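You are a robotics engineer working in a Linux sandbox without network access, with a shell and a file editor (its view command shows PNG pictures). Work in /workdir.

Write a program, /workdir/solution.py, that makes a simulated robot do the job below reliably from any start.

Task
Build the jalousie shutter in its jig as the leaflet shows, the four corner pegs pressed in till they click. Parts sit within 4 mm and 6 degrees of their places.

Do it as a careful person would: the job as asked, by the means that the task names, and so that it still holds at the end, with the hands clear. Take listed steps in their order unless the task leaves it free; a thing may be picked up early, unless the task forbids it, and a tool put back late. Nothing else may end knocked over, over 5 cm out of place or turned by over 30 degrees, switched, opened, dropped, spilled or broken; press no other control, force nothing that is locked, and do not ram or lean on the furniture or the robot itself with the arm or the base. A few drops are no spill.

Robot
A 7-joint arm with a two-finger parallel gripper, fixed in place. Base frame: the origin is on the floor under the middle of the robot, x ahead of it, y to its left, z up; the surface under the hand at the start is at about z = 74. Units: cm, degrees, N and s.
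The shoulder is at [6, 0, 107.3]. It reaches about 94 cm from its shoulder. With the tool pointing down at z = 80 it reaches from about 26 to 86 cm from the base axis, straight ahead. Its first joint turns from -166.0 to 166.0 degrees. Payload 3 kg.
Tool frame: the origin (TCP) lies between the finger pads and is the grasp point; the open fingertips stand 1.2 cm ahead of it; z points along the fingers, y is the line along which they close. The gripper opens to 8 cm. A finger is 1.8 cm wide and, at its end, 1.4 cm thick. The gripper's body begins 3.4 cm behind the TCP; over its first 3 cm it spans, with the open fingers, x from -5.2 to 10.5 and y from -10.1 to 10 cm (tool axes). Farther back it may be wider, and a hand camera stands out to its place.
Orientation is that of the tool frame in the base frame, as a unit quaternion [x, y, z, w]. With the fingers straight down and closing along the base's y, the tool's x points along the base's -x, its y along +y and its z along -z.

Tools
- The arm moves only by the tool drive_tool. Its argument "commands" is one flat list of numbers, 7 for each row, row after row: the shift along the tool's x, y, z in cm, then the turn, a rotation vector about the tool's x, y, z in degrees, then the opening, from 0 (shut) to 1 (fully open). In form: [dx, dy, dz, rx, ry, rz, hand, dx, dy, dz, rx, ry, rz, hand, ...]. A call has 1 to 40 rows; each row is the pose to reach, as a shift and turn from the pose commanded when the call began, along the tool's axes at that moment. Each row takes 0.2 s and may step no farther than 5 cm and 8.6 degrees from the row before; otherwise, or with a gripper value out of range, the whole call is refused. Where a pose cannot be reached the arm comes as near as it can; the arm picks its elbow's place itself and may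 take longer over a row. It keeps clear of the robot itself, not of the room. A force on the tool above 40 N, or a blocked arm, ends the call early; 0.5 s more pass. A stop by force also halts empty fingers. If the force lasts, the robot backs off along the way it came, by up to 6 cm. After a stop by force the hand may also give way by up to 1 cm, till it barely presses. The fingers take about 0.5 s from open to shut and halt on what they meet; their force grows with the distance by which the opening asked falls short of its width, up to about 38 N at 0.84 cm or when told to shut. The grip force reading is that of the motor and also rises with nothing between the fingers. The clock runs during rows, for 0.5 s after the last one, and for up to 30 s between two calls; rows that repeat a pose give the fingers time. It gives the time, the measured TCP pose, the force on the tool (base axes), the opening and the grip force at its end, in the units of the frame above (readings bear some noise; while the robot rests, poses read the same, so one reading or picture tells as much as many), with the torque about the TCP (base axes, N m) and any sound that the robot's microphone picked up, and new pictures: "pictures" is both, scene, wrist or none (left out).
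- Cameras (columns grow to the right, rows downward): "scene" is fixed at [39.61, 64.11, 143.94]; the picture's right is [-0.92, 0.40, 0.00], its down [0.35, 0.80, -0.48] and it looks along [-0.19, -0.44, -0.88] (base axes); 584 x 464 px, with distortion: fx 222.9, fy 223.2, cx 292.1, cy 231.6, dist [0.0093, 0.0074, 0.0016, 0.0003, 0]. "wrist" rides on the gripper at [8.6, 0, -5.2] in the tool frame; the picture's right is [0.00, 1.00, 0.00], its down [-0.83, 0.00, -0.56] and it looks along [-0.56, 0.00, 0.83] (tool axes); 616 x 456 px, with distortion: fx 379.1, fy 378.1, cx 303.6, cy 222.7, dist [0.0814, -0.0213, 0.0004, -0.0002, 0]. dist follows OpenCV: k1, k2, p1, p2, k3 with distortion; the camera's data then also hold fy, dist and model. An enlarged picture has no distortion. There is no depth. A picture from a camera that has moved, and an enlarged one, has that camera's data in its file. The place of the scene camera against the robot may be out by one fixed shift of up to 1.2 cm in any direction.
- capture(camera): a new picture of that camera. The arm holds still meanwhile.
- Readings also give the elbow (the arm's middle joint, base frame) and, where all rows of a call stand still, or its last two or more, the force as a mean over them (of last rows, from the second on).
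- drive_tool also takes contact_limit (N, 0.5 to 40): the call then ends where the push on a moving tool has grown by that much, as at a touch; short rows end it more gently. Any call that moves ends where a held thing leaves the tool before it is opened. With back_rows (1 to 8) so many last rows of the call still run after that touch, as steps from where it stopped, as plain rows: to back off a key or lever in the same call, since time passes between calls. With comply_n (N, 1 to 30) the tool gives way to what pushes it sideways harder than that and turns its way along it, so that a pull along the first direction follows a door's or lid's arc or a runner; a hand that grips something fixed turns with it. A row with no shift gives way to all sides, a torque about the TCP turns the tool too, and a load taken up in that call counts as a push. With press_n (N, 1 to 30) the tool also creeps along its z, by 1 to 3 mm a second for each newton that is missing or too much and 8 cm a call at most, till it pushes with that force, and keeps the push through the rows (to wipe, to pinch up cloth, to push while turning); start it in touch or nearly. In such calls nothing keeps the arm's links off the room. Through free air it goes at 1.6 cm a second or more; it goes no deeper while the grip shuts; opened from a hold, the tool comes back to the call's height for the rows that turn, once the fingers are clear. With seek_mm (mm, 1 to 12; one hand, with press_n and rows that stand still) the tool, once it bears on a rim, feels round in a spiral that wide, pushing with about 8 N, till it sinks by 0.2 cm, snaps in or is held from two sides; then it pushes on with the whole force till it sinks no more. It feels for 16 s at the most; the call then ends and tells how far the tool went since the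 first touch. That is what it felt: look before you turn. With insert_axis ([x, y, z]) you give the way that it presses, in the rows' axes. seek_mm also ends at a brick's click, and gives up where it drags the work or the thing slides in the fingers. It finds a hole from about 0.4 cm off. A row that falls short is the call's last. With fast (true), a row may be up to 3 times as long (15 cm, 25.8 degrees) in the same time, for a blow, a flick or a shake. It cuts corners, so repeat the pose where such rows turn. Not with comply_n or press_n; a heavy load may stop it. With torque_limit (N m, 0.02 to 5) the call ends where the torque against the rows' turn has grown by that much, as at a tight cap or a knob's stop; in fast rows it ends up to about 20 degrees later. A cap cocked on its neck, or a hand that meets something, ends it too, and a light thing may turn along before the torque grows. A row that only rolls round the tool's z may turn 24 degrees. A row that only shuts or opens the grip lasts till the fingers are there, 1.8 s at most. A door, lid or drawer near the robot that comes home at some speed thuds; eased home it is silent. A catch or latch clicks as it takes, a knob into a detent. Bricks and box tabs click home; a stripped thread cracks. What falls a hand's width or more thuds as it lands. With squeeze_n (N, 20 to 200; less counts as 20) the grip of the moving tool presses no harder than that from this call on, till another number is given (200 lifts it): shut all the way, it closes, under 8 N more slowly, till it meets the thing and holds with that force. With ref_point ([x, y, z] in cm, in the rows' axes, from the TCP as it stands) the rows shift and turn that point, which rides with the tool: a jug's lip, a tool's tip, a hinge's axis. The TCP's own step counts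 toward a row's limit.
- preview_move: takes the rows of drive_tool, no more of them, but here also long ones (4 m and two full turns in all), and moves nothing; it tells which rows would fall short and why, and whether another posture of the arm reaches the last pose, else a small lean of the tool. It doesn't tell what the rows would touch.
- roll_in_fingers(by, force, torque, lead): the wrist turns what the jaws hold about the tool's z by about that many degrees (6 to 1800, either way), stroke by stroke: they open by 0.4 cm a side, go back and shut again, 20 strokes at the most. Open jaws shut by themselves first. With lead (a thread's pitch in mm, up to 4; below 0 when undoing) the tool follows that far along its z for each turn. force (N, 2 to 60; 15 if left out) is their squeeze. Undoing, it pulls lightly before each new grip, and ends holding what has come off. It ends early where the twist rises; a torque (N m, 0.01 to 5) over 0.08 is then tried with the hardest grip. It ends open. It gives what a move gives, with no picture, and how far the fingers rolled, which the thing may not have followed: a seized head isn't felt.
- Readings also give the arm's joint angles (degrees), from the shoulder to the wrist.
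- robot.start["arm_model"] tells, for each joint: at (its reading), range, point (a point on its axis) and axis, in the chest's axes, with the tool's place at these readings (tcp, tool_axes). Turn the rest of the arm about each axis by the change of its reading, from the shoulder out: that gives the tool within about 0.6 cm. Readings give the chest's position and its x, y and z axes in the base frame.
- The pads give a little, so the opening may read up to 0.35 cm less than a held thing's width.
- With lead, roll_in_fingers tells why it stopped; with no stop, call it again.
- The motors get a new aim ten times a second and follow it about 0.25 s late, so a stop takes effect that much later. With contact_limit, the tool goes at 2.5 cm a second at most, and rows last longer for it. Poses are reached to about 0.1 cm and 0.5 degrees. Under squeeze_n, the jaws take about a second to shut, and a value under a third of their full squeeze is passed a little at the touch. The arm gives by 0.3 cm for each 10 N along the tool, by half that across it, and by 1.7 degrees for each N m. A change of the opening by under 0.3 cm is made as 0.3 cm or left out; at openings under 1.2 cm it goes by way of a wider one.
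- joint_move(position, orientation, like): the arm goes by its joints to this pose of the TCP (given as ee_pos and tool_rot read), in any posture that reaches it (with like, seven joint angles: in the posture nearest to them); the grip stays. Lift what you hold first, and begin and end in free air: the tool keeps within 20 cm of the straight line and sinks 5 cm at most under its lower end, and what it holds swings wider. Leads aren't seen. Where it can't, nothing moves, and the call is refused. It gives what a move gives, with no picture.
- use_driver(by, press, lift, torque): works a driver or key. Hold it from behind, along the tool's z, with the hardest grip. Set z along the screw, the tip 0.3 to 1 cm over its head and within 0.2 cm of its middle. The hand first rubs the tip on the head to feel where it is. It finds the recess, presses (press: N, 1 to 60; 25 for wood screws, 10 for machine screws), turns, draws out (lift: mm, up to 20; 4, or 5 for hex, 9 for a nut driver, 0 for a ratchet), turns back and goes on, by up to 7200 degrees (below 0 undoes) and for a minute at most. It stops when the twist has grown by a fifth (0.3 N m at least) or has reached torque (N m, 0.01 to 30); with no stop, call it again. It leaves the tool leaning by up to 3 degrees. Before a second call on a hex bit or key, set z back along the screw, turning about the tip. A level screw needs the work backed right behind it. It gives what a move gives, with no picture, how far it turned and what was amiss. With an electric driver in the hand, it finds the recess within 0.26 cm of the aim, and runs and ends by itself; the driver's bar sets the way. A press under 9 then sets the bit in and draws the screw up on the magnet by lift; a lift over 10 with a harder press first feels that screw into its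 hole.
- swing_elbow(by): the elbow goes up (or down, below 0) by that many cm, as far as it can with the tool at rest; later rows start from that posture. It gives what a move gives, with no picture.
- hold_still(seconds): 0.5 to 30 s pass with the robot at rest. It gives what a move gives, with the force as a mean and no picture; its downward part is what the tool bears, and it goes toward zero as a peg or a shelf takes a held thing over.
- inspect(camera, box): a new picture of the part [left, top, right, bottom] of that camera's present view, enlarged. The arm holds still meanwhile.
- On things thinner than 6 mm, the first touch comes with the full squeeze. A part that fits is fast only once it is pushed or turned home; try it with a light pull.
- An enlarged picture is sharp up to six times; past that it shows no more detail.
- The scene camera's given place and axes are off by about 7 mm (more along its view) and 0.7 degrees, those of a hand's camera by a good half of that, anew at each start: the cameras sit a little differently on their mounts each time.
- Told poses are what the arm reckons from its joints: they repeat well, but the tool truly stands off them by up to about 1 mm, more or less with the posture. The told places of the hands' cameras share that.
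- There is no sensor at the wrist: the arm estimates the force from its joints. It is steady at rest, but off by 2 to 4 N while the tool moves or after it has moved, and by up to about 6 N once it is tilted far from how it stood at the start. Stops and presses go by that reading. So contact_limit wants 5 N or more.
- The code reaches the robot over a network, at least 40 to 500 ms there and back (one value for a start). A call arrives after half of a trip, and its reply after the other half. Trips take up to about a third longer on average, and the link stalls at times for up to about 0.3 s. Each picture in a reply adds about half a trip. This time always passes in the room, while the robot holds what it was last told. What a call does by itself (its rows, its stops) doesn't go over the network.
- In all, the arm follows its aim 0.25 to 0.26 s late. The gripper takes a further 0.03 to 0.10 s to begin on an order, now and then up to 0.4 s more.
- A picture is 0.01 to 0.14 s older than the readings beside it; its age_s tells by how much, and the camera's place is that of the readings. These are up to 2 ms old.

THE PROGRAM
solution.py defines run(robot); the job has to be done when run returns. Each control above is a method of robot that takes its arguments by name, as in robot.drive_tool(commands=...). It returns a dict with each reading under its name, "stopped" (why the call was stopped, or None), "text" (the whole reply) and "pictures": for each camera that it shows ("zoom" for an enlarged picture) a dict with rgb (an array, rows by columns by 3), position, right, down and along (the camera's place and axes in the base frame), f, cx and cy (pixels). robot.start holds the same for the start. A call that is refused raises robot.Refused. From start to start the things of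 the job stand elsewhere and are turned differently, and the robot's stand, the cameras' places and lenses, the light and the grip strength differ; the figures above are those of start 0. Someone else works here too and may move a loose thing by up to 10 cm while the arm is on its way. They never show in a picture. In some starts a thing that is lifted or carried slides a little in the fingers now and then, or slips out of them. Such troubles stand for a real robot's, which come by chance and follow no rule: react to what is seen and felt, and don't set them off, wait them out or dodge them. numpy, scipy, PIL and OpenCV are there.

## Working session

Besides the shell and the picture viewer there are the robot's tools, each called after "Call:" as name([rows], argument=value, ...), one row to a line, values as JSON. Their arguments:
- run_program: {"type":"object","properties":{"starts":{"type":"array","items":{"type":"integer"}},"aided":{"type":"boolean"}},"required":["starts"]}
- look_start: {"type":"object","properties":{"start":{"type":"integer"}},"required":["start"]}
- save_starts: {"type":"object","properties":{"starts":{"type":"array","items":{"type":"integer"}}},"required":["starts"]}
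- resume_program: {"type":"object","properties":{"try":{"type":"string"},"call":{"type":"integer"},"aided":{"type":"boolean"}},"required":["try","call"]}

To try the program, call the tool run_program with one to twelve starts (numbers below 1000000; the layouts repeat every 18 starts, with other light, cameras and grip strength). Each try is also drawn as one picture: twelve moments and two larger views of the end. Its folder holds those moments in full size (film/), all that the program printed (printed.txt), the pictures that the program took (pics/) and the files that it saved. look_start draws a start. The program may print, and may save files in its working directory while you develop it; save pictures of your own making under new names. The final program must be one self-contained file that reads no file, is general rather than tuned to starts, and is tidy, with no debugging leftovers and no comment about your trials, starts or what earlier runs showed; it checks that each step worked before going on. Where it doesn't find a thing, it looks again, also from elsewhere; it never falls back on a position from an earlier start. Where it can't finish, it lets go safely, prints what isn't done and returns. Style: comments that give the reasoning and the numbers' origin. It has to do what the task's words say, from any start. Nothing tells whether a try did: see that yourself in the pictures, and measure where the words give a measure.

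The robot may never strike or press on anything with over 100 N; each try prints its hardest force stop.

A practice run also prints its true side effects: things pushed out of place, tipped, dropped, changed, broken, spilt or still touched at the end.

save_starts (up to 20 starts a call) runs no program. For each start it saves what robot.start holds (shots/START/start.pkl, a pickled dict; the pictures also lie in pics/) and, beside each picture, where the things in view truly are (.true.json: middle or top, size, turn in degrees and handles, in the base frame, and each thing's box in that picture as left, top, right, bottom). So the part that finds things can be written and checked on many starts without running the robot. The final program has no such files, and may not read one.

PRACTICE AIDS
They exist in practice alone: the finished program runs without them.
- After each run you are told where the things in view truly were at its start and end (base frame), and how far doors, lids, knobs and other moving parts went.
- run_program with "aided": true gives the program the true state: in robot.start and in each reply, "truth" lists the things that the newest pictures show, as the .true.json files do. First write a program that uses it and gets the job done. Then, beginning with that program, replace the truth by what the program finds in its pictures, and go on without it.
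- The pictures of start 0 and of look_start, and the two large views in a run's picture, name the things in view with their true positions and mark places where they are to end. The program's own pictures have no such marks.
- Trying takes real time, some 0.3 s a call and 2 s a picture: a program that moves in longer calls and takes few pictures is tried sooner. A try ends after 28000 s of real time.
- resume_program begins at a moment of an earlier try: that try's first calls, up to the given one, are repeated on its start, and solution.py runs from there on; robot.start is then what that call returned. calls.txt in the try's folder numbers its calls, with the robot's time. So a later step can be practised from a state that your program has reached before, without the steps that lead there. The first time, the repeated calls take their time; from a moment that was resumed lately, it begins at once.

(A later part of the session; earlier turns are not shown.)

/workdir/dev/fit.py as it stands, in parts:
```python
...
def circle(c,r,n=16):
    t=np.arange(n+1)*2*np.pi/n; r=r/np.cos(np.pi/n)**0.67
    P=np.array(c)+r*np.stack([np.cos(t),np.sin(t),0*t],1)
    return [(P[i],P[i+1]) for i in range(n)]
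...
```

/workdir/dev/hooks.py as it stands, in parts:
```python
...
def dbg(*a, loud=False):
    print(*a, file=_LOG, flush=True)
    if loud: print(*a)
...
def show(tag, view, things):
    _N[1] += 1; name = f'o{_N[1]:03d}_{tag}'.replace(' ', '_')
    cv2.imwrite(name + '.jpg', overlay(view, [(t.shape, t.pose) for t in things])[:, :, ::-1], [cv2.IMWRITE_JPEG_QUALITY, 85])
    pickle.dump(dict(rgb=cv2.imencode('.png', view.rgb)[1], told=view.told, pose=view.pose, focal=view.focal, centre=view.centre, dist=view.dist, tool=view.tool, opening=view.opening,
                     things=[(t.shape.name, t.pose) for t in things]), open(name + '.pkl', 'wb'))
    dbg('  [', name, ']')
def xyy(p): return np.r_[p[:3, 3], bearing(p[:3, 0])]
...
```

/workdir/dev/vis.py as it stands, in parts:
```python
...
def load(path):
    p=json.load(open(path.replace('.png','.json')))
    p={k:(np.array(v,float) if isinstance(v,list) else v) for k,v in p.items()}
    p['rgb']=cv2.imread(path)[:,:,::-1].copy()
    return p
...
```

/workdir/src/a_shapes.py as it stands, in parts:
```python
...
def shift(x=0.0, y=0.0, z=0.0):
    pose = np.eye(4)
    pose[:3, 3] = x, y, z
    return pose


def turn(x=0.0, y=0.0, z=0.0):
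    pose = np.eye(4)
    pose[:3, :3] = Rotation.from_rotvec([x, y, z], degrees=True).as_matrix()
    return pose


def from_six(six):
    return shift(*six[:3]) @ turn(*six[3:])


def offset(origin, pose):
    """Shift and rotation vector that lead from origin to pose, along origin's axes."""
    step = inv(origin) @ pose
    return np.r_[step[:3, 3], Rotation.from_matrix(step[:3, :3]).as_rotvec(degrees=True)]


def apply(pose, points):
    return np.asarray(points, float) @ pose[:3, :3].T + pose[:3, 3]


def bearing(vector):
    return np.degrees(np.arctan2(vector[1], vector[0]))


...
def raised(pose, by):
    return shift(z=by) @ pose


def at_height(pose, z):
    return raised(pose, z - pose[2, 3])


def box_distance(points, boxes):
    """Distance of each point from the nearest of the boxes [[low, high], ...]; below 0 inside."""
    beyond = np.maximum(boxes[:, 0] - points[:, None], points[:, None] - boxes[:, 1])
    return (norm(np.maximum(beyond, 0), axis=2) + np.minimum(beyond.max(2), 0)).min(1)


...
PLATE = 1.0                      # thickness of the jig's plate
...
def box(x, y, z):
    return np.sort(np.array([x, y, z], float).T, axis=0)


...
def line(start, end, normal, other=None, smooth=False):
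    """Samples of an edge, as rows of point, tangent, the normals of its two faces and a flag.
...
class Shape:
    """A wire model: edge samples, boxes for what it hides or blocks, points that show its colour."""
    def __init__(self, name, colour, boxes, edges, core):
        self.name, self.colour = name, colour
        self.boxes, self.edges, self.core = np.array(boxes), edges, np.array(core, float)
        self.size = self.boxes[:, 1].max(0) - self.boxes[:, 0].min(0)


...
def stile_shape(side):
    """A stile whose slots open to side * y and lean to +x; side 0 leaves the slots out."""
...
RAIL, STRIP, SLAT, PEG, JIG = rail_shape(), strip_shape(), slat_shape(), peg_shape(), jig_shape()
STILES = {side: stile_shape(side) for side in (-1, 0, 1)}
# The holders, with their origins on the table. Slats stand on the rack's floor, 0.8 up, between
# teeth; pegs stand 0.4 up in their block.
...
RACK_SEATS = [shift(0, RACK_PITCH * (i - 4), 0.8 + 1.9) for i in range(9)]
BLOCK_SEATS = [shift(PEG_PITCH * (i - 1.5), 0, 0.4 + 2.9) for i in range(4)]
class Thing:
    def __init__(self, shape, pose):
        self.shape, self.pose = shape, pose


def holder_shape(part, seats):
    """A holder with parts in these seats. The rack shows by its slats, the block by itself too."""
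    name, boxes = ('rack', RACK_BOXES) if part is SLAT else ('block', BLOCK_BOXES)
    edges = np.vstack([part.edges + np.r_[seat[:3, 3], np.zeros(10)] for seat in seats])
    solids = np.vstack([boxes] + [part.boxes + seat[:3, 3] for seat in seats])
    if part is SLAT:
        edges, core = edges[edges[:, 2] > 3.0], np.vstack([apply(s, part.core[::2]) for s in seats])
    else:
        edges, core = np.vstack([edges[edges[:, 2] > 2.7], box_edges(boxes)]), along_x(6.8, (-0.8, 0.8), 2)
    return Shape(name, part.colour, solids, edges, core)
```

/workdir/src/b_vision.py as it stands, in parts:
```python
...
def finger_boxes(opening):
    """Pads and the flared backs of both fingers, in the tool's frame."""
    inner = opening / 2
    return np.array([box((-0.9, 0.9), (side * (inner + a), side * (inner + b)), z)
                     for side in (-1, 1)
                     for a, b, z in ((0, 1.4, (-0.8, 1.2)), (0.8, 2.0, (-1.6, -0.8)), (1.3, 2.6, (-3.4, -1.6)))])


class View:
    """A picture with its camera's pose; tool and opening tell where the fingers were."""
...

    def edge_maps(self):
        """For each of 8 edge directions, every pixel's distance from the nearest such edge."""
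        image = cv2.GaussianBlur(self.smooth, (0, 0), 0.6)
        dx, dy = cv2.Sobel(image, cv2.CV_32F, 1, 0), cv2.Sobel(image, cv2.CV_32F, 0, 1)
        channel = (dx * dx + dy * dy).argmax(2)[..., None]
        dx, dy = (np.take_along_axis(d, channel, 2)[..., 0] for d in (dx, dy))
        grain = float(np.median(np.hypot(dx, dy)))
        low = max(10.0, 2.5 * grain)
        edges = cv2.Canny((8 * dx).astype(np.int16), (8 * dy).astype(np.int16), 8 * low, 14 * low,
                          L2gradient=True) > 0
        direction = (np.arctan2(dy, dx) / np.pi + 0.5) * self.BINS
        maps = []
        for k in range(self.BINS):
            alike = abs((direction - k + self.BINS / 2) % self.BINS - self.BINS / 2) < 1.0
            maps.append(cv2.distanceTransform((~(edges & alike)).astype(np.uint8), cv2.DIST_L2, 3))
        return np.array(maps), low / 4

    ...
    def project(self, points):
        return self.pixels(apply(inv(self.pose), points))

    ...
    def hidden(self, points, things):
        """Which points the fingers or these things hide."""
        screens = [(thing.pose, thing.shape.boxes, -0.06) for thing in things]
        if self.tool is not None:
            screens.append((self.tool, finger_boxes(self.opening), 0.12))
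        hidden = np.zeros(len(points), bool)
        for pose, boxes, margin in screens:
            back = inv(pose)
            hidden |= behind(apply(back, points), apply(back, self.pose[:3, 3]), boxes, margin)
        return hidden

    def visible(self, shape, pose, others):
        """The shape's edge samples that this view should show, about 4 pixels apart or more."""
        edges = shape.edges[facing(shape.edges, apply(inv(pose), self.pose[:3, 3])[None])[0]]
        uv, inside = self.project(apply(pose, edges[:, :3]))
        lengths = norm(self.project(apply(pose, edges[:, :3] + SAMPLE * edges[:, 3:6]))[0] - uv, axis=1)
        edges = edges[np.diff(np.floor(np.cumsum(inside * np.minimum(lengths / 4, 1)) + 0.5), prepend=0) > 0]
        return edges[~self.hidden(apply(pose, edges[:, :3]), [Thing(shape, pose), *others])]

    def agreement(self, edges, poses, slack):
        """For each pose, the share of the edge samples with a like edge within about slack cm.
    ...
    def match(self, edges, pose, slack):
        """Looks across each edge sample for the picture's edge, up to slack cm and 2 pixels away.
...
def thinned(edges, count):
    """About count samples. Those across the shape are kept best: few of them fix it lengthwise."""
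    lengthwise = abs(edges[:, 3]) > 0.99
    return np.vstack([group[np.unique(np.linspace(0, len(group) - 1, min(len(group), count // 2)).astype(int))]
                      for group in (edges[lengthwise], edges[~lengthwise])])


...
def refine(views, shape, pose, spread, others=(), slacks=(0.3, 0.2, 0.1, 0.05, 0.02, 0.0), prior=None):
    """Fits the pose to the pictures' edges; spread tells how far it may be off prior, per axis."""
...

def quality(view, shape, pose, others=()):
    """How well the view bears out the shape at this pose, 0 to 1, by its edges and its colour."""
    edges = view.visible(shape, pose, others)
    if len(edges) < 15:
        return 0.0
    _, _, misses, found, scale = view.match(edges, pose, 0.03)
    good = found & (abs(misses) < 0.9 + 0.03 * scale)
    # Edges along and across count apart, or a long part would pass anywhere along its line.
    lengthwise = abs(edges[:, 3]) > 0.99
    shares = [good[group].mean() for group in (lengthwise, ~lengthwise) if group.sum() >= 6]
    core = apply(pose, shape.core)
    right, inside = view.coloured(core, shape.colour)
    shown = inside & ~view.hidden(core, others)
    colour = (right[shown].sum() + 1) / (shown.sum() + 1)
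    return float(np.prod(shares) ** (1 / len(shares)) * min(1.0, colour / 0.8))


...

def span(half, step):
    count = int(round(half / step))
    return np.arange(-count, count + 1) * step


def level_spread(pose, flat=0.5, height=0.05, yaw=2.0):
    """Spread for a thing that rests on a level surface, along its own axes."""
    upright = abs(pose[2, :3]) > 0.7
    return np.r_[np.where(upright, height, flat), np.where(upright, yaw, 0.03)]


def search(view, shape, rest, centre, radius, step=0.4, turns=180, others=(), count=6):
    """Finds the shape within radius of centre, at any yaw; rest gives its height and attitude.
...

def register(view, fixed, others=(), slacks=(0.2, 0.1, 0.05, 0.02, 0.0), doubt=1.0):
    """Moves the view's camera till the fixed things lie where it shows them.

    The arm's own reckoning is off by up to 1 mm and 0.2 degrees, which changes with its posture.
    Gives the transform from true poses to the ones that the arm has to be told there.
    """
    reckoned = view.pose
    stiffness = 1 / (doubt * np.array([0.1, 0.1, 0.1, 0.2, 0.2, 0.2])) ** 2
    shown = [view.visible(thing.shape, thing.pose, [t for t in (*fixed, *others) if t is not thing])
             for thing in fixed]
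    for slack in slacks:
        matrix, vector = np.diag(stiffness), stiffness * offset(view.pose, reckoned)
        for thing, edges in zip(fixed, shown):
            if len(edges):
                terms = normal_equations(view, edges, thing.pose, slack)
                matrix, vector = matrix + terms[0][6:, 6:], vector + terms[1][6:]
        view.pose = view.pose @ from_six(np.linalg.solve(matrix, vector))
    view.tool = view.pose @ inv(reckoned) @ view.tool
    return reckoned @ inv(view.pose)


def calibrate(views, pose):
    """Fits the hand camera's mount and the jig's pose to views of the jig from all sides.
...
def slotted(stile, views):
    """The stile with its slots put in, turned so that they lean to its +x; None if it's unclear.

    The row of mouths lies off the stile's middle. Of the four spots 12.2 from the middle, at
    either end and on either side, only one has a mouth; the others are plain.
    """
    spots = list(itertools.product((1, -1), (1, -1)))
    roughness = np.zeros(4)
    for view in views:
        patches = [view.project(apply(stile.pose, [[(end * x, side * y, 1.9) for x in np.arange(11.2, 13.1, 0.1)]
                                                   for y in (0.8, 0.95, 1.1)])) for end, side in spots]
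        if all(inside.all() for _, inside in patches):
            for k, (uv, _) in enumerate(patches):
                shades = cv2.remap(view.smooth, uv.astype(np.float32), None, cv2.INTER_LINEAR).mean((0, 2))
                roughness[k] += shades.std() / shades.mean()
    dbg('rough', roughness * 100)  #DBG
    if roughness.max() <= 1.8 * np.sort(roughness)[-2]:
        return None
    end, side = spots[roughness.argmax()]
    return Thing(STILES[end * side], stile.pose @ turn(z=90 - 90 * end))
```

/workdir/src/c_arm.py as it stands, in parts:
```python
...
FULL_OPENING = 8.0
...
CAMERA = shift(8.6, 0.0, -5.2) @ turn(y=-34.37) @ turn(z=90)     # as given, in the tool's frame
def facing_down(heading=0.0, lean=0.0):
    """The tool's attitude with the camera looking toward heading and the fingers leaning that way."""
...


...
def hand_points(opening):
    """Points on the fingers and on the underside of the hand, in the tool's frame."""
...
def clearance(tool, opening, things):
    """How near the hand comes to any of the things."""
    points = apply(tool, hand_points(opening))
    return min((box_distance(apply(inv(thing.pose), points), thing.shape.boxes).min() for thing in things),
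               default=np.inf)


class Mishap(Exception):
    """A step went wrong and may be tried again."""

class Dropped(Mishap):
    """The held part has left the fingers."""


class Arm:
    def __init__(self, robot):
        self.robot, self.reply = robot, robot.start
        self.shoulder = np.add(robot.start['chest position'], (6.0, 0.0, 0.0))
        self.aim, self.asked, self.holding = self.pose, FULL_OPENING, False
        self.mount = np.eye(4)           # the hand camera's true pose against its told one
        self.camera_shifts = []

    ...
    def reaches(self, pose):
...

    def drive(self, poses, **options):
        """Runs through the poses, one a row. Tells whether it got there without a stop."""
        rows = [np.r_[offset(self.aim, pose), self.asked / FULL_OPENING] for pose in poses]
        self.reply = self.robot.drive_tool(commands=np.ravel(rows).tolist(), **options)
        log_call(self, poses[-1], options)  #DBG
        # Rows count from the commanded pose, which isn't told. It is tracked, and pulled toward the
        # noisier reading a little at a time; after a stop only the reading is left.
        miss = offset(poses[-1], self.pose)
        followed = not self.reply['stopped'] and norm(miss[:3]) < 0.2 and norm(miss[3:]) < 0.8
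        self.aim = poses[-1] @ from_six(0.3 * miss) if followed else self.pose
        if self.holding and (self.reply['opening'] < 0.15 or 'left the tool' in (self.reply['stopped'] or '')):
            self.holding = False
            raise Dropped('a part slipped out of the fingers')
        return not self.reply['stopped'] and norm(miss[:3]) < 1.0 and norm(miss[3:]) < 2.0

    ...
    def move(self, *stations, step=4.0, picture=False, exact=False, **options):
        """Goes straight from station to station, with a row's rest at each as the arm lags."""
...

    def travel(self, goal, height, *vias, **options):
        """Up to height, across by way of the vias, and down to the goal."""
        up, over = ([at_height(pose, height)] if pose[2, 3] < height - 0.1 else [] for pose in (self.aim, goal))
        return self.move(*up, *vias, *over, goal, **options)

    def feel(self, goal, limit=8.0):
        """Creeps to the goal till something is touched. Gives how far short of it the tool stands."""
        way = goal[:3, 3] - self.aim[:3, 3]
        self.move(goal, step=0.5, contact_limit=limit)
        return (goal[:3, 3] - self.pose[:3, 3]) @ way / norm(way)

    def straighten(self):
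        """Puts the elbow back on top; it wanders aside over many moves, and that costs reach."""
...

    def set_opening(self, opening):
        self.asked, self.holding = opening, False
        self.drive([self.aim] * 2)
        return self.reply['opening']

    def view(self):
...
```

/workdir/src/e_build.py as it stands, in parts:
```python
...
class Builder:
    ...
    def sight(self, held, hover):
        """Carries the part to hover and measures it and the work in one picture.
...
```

View /workdir/v/a.png

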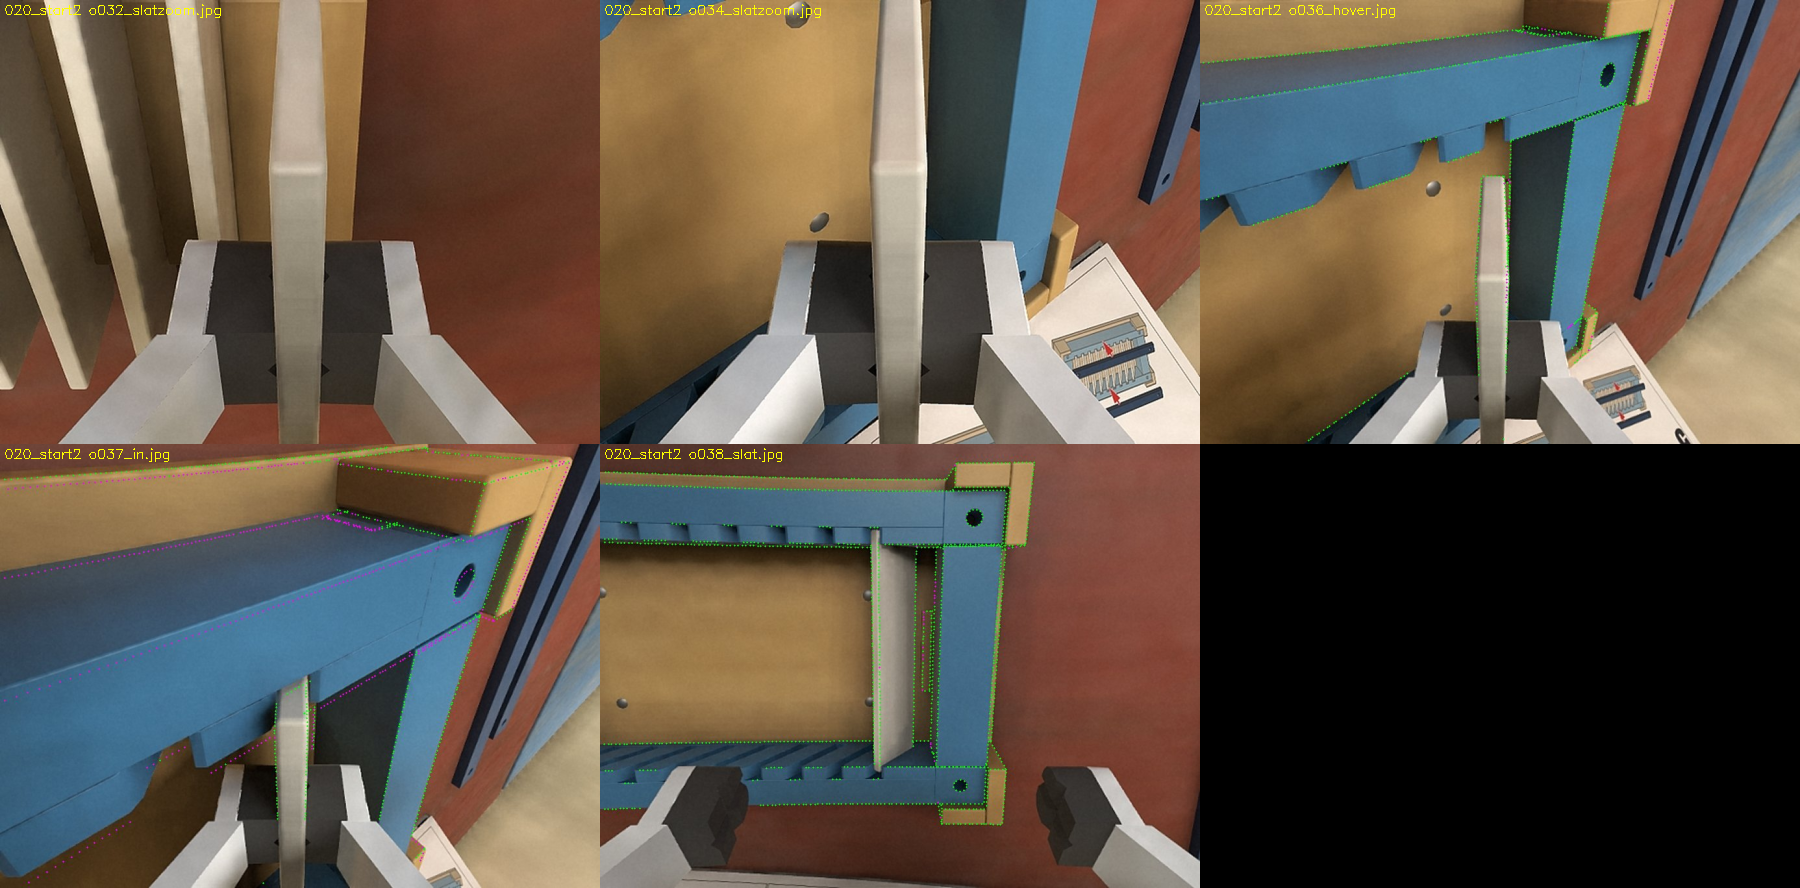

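```bash
cd /workdir && cp -r src src_v1 && python3 - <<'EOF'
p='/workdir/src/a_shapes.py'; s=open(p).read()
s=s.replace('''def from_six(six):
    return shift(*six[:3]) @ turn(*six[3:])
''','''def from_six(six):
    """The pose for a shift and a rotation vector, or the poses for rows of them."""
    six = np.array(six, float)
    poses = np.tile(np.eye(4), (*six.shape[:-1], 1, 1))
    poses[..., :3, 3] = six[..., :3]
    poses[..., :3, :3] = Rotation.from_rotvec(six[..., 3:], degrees=True).as_matrix()
    return poses
''')
s=s.replace('''def apply(pose, points):
    return np.asarray(points, float) @ pose[:3, :3].T + pose[:3, 3]
''','''def apply(pose, points):
    return np.asarray(points, float) @ pose[:3, :3].T + pose[:3, 3]


def apply_each(poses, points):
    return points @ poses[:, :3, :3].transpose(0, 2, 1) + poses[:, None, :3, 3]
''')
s=s.replace('''        self.size = self.boxes[:, 1].max(0) - self.boxes[:, 0].min(0)
''','''        self.corners = np.array([corner for low, high in self.boxes for corner in itertools.product(*zip(low, high))])
        self.size = np.ptp(self.corners, axis=0)
''')
s=s.replace('''        self.shape, self.pose = shape, pose

''','''        self.shape, self.pose = shape, pose

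    @property
    def corners(self):
        return apply(self.pose, self.shape.corners)

    def distance(self, points):
        return box_distance(apply(inv(self.pose), points), self.shape.boxes)

    def roll(self):
        """The quarter turns about its length, in degrees, by which it lies off its feet."""
        return max((0, 90, 180, 270), key=lambda roll: (self.pose @ turn(x=roll))[2, 2])

''')
s=s.replace('''STILES = {side: stile_shape(side) for side in (-1, 0, 1)}
''','''STILE, SLOTTED = stile_shape(0), {side: stile_shape(side) for side in (-1, 1)}
KIT = {RAIL: 2, STILE: 2, SLAT: 9, STRIP: 2, PEG: 4}
''')
open(p,'w').write(s)

p='/workdir/src/b_vision.py'; s=open(p).read()
s=s.replace("((0, 1.4, (-0.8, 1.2)), (0.8, 2.0, (-1.6, -0.8)), (1.3, 2.6, (-3.4, -1.6)))","((0, 1.4, (-0.5, 1.0)), (0.7, 2.0, (-1.6, -0.5)), (1.3, 2.6, (-3.4, -1.6)))")
s=s.replace("screens.append((self.tool, finger_boxes(self.opening), 0.12))","screens.append((self.tool, finger_boxes(self.opening), 0.08))")
s=s.replace('''    def edge_maps(self):
        """For each of 8 edge directions, every pixel's distance from the nearest such edge."""
''','''    def edge_maps(self, explained=()):
        """For each of 8 edge directions, every pixel's distance from the nearest such edge.

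        The edges of the things given as explained are left out.
        """
''')
s=s.replace('''                          L2gradient=True) > 0
''','''                          L2gradient=True)
        for thing in explained:
            samples = self.visible(thing.shape, thing.pose, [other for other in explained if other is not thing])
            for u, v in self.project(apply(thing.pose, samples[:, :3]))[0]:
                cv2.circle(edges, (round(u), round(v)), 3, 0, -1)
''')
s=s.replace("(~(edges & alike))","(~(alike & (edges > 0)))")
a=s.index("def quality("); b=s.index("def span(")
s=s[:a]+'''def sharpness(view, shape, pose, others=(), tolerance=0.03):
    """The share of the shape's edges that the view shows within a pixel and tolerance cm."""
    edges = view.visible(shape, pose, others)
    if len(edges) < 15:
        return 0.0
    _, _, misses, found, scale = view.match(edges, pose, 0.03)
    good = found & (abs(misses) < 0.9 + tolerance * scale)
    # Edges along and across count apart, or a long part would pass anywhere along its line.
    lengthwise = abs(edges[:, 3]) > 0.99
    shares = [good[group].mean() for group in (lengthwise, ~lengthwise) if group.sum() >= 4]
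    return float(np.prod(shares) ** (1 / len(shares)))


def quality(view, shape, pose, others=()):
    """How well the view bears out the shape at this pose, 0 to 1, by its edges and its colour."""
    core = apply(pose, shape.core)
    right, inside = view.coloured(core, shape.colour)
    plain = inside & ~view.hidden(core, others)
    colour = (right[plain].sum() + 1) / (plain.sum() + 1)
    return sharpness(view, shape, pose, others) * min(1.0, colour / 0.8)


def shown(view, shape, pose, others):
    """The share of the shape that the view has in plain sight."""
    core = apply(pose, shape.core)
    return (view.project(core)[1] & ~view.hidden(core, others)).mean()


def overlaps(thing, others):
    return any(other.distance(apply(thing.pose, thing.shape.core)).min() < 0 for other in others)


def best_nearby(view, shape, pose, ranges, slack, others=(), pivot=None):
    """Tries the pose shifted and turned over a grid; ranges holds the values for each of six axes.

    They are the pose's own axes, or those of pivot.
    """
    edges = view.visible(shape, pose, others)
    if len(edges) < 10:
        return pose
    pivot = pose if pivot is None else pivot
    steps = np.array(list(itertools.product(*ranges)), float)
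    poses = pivot @ from_six(steps) @ (inv(pivot) @ pose)
    # Of equal fits the one nearest to the given pose wins.
    strain = norm(steps / (abs(steps).max(0) + 1e-9), axis=1)
    return poses[(view.agreement(thinned(edges, 200), poses, slack) - 0.02 * strain).argmax()]


'''+s[b:]
a=s.index("def register(")
s=s[:a]+'''def likely_poses(views, shape, near, others, random):
    """Random poses near a point of the table that put the shape on its colour in all the views."""
    def coloured(points):
        seen = [view.coloured(points, shape.colour) for view in views]
        return np.all([right | ~inside for right, inside in seen], 0) & (sum(inside for _, inside in seen) > 1)

    spots = near + random.uniform((-16, -16, 0.2), (16, 16, 9), (400000, 3))
    spots = spots[coloured(spots)]
    for other in others:
        spots = spots[other.distance(spots) > 0.2]
    if not len(spots):
        return np.zeros((0, 4, 4))
    count, length = 600000, shape.size.max()
    spots = spots[random.integers(len(spots), size=count)]
    # Nothing here is over 6 cm tall, which limits how steeply a long part can lean on it.
    yaws, slopes = random.uniform(-np.pi, np.pi, count), random.triangular(-1, 0, 1, count) * min(1.2, 13 / length)
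    axes = np.c_[np.cos(yaws) * np.cos(slopes), np.sin(yaws) * np.cos(slopes), -np.sin(slopes)]
    left = np.flatnonzero(spots[:, 2] - abs(axes[:, 2]) * length / 2 > near[2])
    wrong = np.zeros(len(left))
    for share in (0.4, -0.4, 0.2, -0.2, 0.3, -0.3, 0.1, -0.1):
        wrong += ~coloured(spots[left] + share * length * axes[left])
        left, wrong = left[wrong < 3], wrong[wrong < 3]
    left = np.resize(left[np.argsort(wrong, kind='stable')[:12000]], 24000 * bool(len(left)))
    rolls = np.pi / 2 * random.integers(4, size=len(left)) + random.laplace(0, 0.25, len(left))
    poses = from_six(np.c_[spots[left], Rotation.from_euler('ZYX', np.c_[yaws[left], slopes[left], rolls]).as_rotvec(True)])
    return poses @ lengthwise_frame(shape).T


def lengthwise_frame(shape):
    """A turn of the shape's frame that brings x along the shape; only a peg is longest along z."""
    return turn(y=-90) if shape is PEG else np.eye(4)


def hunt(views, shape, near, others):
    """Finds a shape that may lie anyhow near a point of the table. Gives its quality and pose.

    Random poses climb by random steps toward the edges that the other things don't explain.
    """
    random = np.random.default_rng(0)
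    for view in views:
        view.distances = view.edge_maps(others)[0]

    def score(poses, samples, slack):
        sunk = np.maximum(near[2] - apply_each(poses, shape.corners)[..., 2].min(1), 0)
        return sum(view.agreement(thinned(shape.edges, samples), poses, slack) for view in views) - 0.5 * sunk

    poses = likely_poses(views, shape, near, others, random)
    if not len(poses):
        return 0.0, None
    poses = poses[np.argsort(-score(poses, 110, 0.35))]
    frame, swing = lengthwise_frame(shape), np.degrees(2 / shape.size.max())
    for keep, size in ((400, 1.0), (300, 0.8), (200, 0.7), (150, 0.5), (100, 0.4), (80, 0.3), (60, 0.2), (40, 0.1)):
        steps = size * random.normal(size=(keep, 30, 6)) * (1.5, 0.5, 0.5, 15, 0.5 * swing, 0.5 * swing)
        steps *= random.random(steps.shape) < 0.6
        steps[:, 0], steps[:, 1:4] = 0, [(0, 0, 0, roll, 0, 0) for roll in (90, 180, 270)]
        tried = (np.resize(poses, (keep, 1, 4, 4)) @ frame) @ from_six(steps.reshape(-1, 6)).reshape(keep, 30, 4, 4) @ frame.T
        scores = score(tried.reshape(-1, 4, 4), 170, 0.3 * size).reshape(keep, 30)
        poses = tried[np.arange(keep), scores.argmax(1)][np.argsort(-scores.max(1))]
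    found = []
    while len(poses) and len(found) < 12:
        for roll in (0, 90, 180, 270) if len(found) < 8 else (0,):
            pose = refine(views, shape, poses[0] @ frame @ turn(x=roll) @ frame.T, [1, 1, 1, 8, 8, 8], others)
            if not overlaps(Thing(shape, pose), others):
                found.append((np.mean([quality(view, shape, pose, others) for view in views]), pose))
        poses = poses[norm(poses[:, :3, 3] - poses[0, :3, 3], axis=1) > 0.6]
    return max(found, key=lambda item: item[0], default=(0.0, None))


'''+s[a:]
s=s.replace("return Thing(STILES[end * side]","return Thing(SLOTTED[end * side]")
open(p,'w').write(s)

p='/workdir/src/c_arm.py'; s=open(p).read()
s=s.replace('''    return min((box_distance(apply(inv(thing.pose), points), thing.shape.boxes).min() for thing in things),
               default=np.inf)
''','''    return min(thing.distance(points).min() for thing in things)


def way_out(tool):
    """The steepest way up that stays between the pads."""
    way = Z - tool[2, 1] * tool[:3, 1]
    return way / norm(way)
''')
s=s.replace('''class Dropped(Mishap):
    """The held part has left the fingers."""


''','')
s=s.replace('''        self.aim, self.asked, self.holding = self.pose, FULL_OPENING, False
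''','''        self.aim, self.asked = self.pose, FULL_OPENING
        self.load = None                 # the held part, in the tool's frame
        self.let_go = None               # the part that last left the fingers, where it did so
''')
s=s.replace('''        if self.holding and (self.reply['opening'] < 0.15 or 'left the tool' in (self.reply['stopped'] or '')):
            self.holding = False
            raise Dropped('a part slipped out of the fingers')
''','''        if self.load and (self.reply['opening'] < 0.15 or 'left the tool' in (self.reply['stopped'] or '')):
            self.unload()
            raise Mishap(f'a {self.let_go.shape.name} slipped out of the fingers')
''')
a=s.index("    def travel("); b=s.index("    def feel(")
s=s[:a]+'''    def over(self, pose, floor):
        """The pose, raised as far as it takes to keep the hand and its load above floor."""
        points = np.vstack([hand_points(self.asked)] + ([self.load.corners] if self.load else []))
        return raised(pose, max(0.0, floor - apply(pose, points)[:, 2].min()))

    def travel(self, goal, floor, *vias, **options):
        """Goes to the goal by way of the vias, keeping above floor except for straight up and down."""
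        stations = [self.over(pose, floor) for pose in (self.aim, *vias, goal)]
        up, down = (station[2, 3] > pose[2, 3] + 0.1 for station, pose in ((stations[0], self.aim), (stations[-1], goal)))
        if not self.move(*stations[1 - up:len(stations) - 1 + down], goal, **options):
            raise Mishap('the arm did not get to where it was sent')

'''+s[b:]
s=s.replace('''        self.asked, self.holding = opening, False
        self.drive([self.aim] * 2)
        return self.reply['opening']
''','''        self.unload()
        self.asked = opening
        self.drive([self.aim] * 2)
        return self.reply['opening']

    def unload(self):
        if self.load:
            self.load, self.let_go = None, Thing(self.load.shape, self.pose @ self.load.pose)

    def withdraw(self, distance, **options):
        self.move(shift(*(distance * way_out(self.aim))) @ self.aim, step=1.5, **options)

    def press(self, poses, force, **options):
        """Runs through the poses while it bears straight down with this force."""
        self.drive(poses, press_n=force, insert_axis=(-self.aim[2, :3]).tolist(), **options)
''')
open(p,'w').write(s)
EOF
cat > src/d_job.py <<'EOF'
# ---------------------------------------------------------------------------------------------
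# The bench: what lies where
# ---------------------------------------------------------------------------------------------

TABLE = 74.0
TALLEST = 6.2            # over the table: the pegs in their block, and the tallest thing at the start
SURE = 0.7               # true finds have a quality of about 0.9 and more, false ones under 0.65
LIKELY = 0.55            # enough for a thing that is expected at that very place
HOLDERS = {SLAT: 'rack', PEG: 'block'}


class Bench:
    def __init__(self, arm):
        self.arm = arm
        self.jig, self.built, self.loose = None, [], []
        self.seats = {SLAT: list(RACK_SEATS), PEG: list(BLOCK_SEATS)}       # the holders' filled ones
        self.area = None         # an outline within which there is surely table

    @property
    def fixed(self):
        return [self.jig, *self.built]

    @property
    def table(self):
        return self.jig.pose[2, 3] - PLATE

    @property
    def top(self):
        return max([self.table + TALLEST] + [thing.corners[:, 2].max() for thing in self.loose])

    def besides(self, *things):
        return [thing for thing in self.fixed + self.loose if thing not in things]

    def obstacles(self, *things):
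        """All but these things, and the table; it is set 0.2 low, as the fingertips may come nearer to it."""
        slab = Shape('table', None, [box((-99, 99), (-99, 99), (-9, -PLATE - 0.2))], None, [])
        return self.besides(*things) + [Thing(slab, self.jig.pose)]

    def known(self, name):
        return [thing for thing in self.loose if thing.shape.name == name]

    def placed(self, name):
        return [thing for thing in self.built if thing.shape.name == name]

    def unseen(self, kind):
        """How many parts of this kind aren't accounted for."""
        return KIT[kind] - len(self.placed(kind.name) + self.known(kind.name) + self.seats.get(kind, []))

    # -- Looking ---------------------------------------------------------------------------

    def look(self, pose):
        self.arm.asked = FULL_OPENING
        self.arm.travel(pose, self.top + 2.3, picture=True)
        view = self.arm.view()
        self.arm.straighten()
        return view

    def look_at(self, point, distance, headings, leans=range(-25, 35, 5)):
        """Looks at a point of the jig's frame, as steeply as the arm can; headings are the jig's too."""
        for lean, heading in itertools.product(leans, headings):
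            pose = self.jig.pose @ facing_down(heading, lean)
            pose[:3, 3] = apply(self.jig.pose, point) - pose[:3, :3] @ apply(CAMERA, distance * Z)
            if self.arm.reaches(pose):
                return self.look(pose)
        return self.look(self.arm.aim)

    def find_jig(self):
        scene = View(self.arm.robot.start['pictures']['scene'])
        pose = search(scene, JIG, shift(z=TABLE + PLATE), (40, 20), 80, step=1.5, count=3)[0][1]
        if pose[:2, 1] @ (pose[:2, 3] - self.arm.shoulder[:2]) < 0:
            pose = pose @ turn(z=180)
        self.jig = Thing(JIG, at_height(pose, TABLE + PLATE))
        views = [self.look_at((0, 0, 0), 36, [90])]
        pose = search(views[0], JIG, shift(z=TABLE + PLATE), pose[:3, 3], 4, step=0.7, count=2)[0][1]
        self.jig.pose = pose if pose[:3, 0] @ self.jig.pose[:3, 0] > 0 else pose @ turn(z=180)
        views.append(self.look_at((30, 0, 0), 42, [80]))
        views.append(self.look_at((0, -3, 0), 35, [90], [15, 5]))
        for heading in (60, 160, 260):
            views.append(self.look(self.jig.pose @ shift(0, -4, 24) @ facing_down(heading)))
        views.append(self.look_at((-29, 0, 0), 44, [270]))
        self.arm.mount, self.jig.pose = calibrate(views, self.jig.pose)
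        dbg('mount', offset(np.eye(4), self.arm.mount), 'jig', xyy(self.jig.pose))  #DBG
        for view in views:
            view.pose, view.tool = view.told @ self.arm.mount, view.told @ inv(CAMERA)
        for view in (views[1], views[6], views[0], views[5]):
            self.survey(view)
        self.area = cv2.convexHull(np.vstack([thing.corners[:, :2] for thing in self.besides()]).astype(np.float32))

    def track(self, thing, view, others, least=SURE):
        """Fits the thing anew near its last place, and tells whether it is there."""
        pose = refine([view], thing.shape, thing.pose, level_spread(thing.pose, 0.5, 0.1), others,
                      (0.4, 0.3, 0.2, 0.1, 0.05, 0, 0))
        score = quality(view, thing.shape, pose, others)
        dbg('track', thing.shape.name, offset(thing.pose, pose), round(score, 2))  #DBG
        if score > least:
            thing.pose = pose
        return score > least

    def survey(self, view, kinds=KIT):
        """Forgets the loose things that this view shows to be gone, and looks for the missing ones."""
        for thing in list(self.loose):
            others = self.besides(thing)
            if shown(view, thing.shape, thing.pose, others) > 0.8 and not self.track(thing, view, others):
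                self.loose.remove(thing)
        wanted = [(holder_shape(kind, seats), 0.0, 1 - len(self.known(HOLDERS[kind])))
                  for kind, seats in self.seats.items() if seats]
        rests = {SLAT: RACK_SEATS[0][2, 3], PEG: BLOCK_SEATS[0][2, 3]}
        wanted += [(kind, rests.get(kind, kind.size[2] / 2), self.unseen(kind)) for kind in kinds]
        for shape, rest, count in wanted:
            if count < 1:
                continue
            # A holder that is partly empty differs from itself turned round.
            turns = 180 if shape in KIT or np.allclose(shape.corners.mean(0)[:2], 0) else 360
            hits = search(view, shape, shift(z=self.table + rest), self.jig.pose[:3, 3], 75, turns=turns, others=self.besides())
            dbg('search', shape.name, [(round(q, 2), xyy(inv(self.jig.pose) @ p).round(1).tolist()) for q, p in hits if q > 0.5])  #DBG
            for score, pose in hits:
                thing, others = Thing(shape, pose), self.besides()
                if count and score > SURE and shown(view, shape, pose, others) > 0.8 and not overlaps(thing, others):
                    thing = slotted(thing, [view]) if shape is STILE else thing
                    if thing:
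                        self.loose.append(thing)
                        count -= 1
        show('survey', view, self.loose)  #DBG

    def look_around(self, pose, kinds=KIT):
        view = self.look_at((inv(self.jig.pose) @ pose)[:3, 3] * (1, 1, 0), 44, [90, 270])
        self.survey(view, kinds)
        return view

    def find_fallen(self, kind, near):
        """Looks from three sides for a part that may lie anyhow, and on anything, near this pose."""
        point = (inv(self.jig.pose) @ near)[:3, 3] * (1, 1, 0)
        # The hand stays on the side of the jig's near edge, away from the leaflet and the walls.
        heading = bearing(point - (0, -30, 0))
        views = [self.look_at(point, 38, [heading, heading + 180])]
        self.survey(views[0], ())
        for side in (-1, 1):
            views.append(self.look_at(point, 33, heading + side * np.array([60, 45, 30]), range(-10, 35, 5)))
        score, pose = hunt(views, kind, at_height(near, self.table)[:3, 3], self.besides())
        dbg('hunt', kind.name, round(score, 2), None if pose is None else offset(self.jig.pose, pose), loud=True)  #DBG
        for view in views: show('hunt', view, self.besides() + [Thing(kind, pose)] * (pose is not None))  #DBG
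        if score < LIKELY:
            return
        part = Thing(kind, pose)
        if kind in (SLAT, STRIP) and pose[2, 2] < 0:
            part.pose = pose @ turn(x=180)
        if kind is STILE and not part.roll():
            part = slotted(part, views)
        if part:
            self.loose.append(part)

    def find(self, name, kind):
        """The loose thing of this name that lies nearest to the jig; kind is it, or stands in it."""
        places = [self.jig.pose @ shift(x, y) for x, y in itertools.product((0, 24, -24, 44, -44), (-12, 8))]
        for place in places:
            if not self.known(name):
                self.look_around(place)
        if not self.known(name) and name != kind.name:
            # The holder isn't filled as it should be, so its parts are sought one by one.
            self.seats[kind] = []
            raise Mishap(f'the {name} is not to be seen')
        for place in places:
            if not self.known(name):
                self.find_fallen(kind, place)
        if not self.known(name):
            raise Mishap(f'no {name} is to be seen')
        return min(self.known(name), key=lambda thing: norm(thing.pose[:3, 3] - self.jig.pose[:3, 3]))

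    def free_places(self, length, width):
        """Poses on the table with so much free room about them, the roomiest first."""
        outline = np.array([(x, y, 0.5) for x in np.linspace(-length / 2, length / 2, 25) for y in (-width / 2, 0, width / 2)])
        grid = itertools.product(range(-50, 51, 2), range(-22, 9, 2), [-PLATE], [0], [0], range(0, 180, 15))
        poses = self.jig.pose @ from_six(list(grid))
        # The leaflet stands behind the jig, from y = 14 on, unless a thing lay there.
        ends = apply_each(poses, outline[[1, -2]] * 0.85)
        inside = [all(cv2.pointPolygonTest(self.area, tuple(end[:2]), False) > 0 for end in pair) for pair in ends]
        poses = poses[inside & (apply(inv(self.jig.pose), ends)[..., 1].max(1) < 12)]
        points = apply_each(poses, outline).reshape(-1, 3)
        room = np.min([thing.distance(points).reshape(len(poses), -1).min(1) for thing in self.besides()], axis=0)
        return list(poses[np.argsort(-room)[:12]])


EOF
```

```text
(no output)
```

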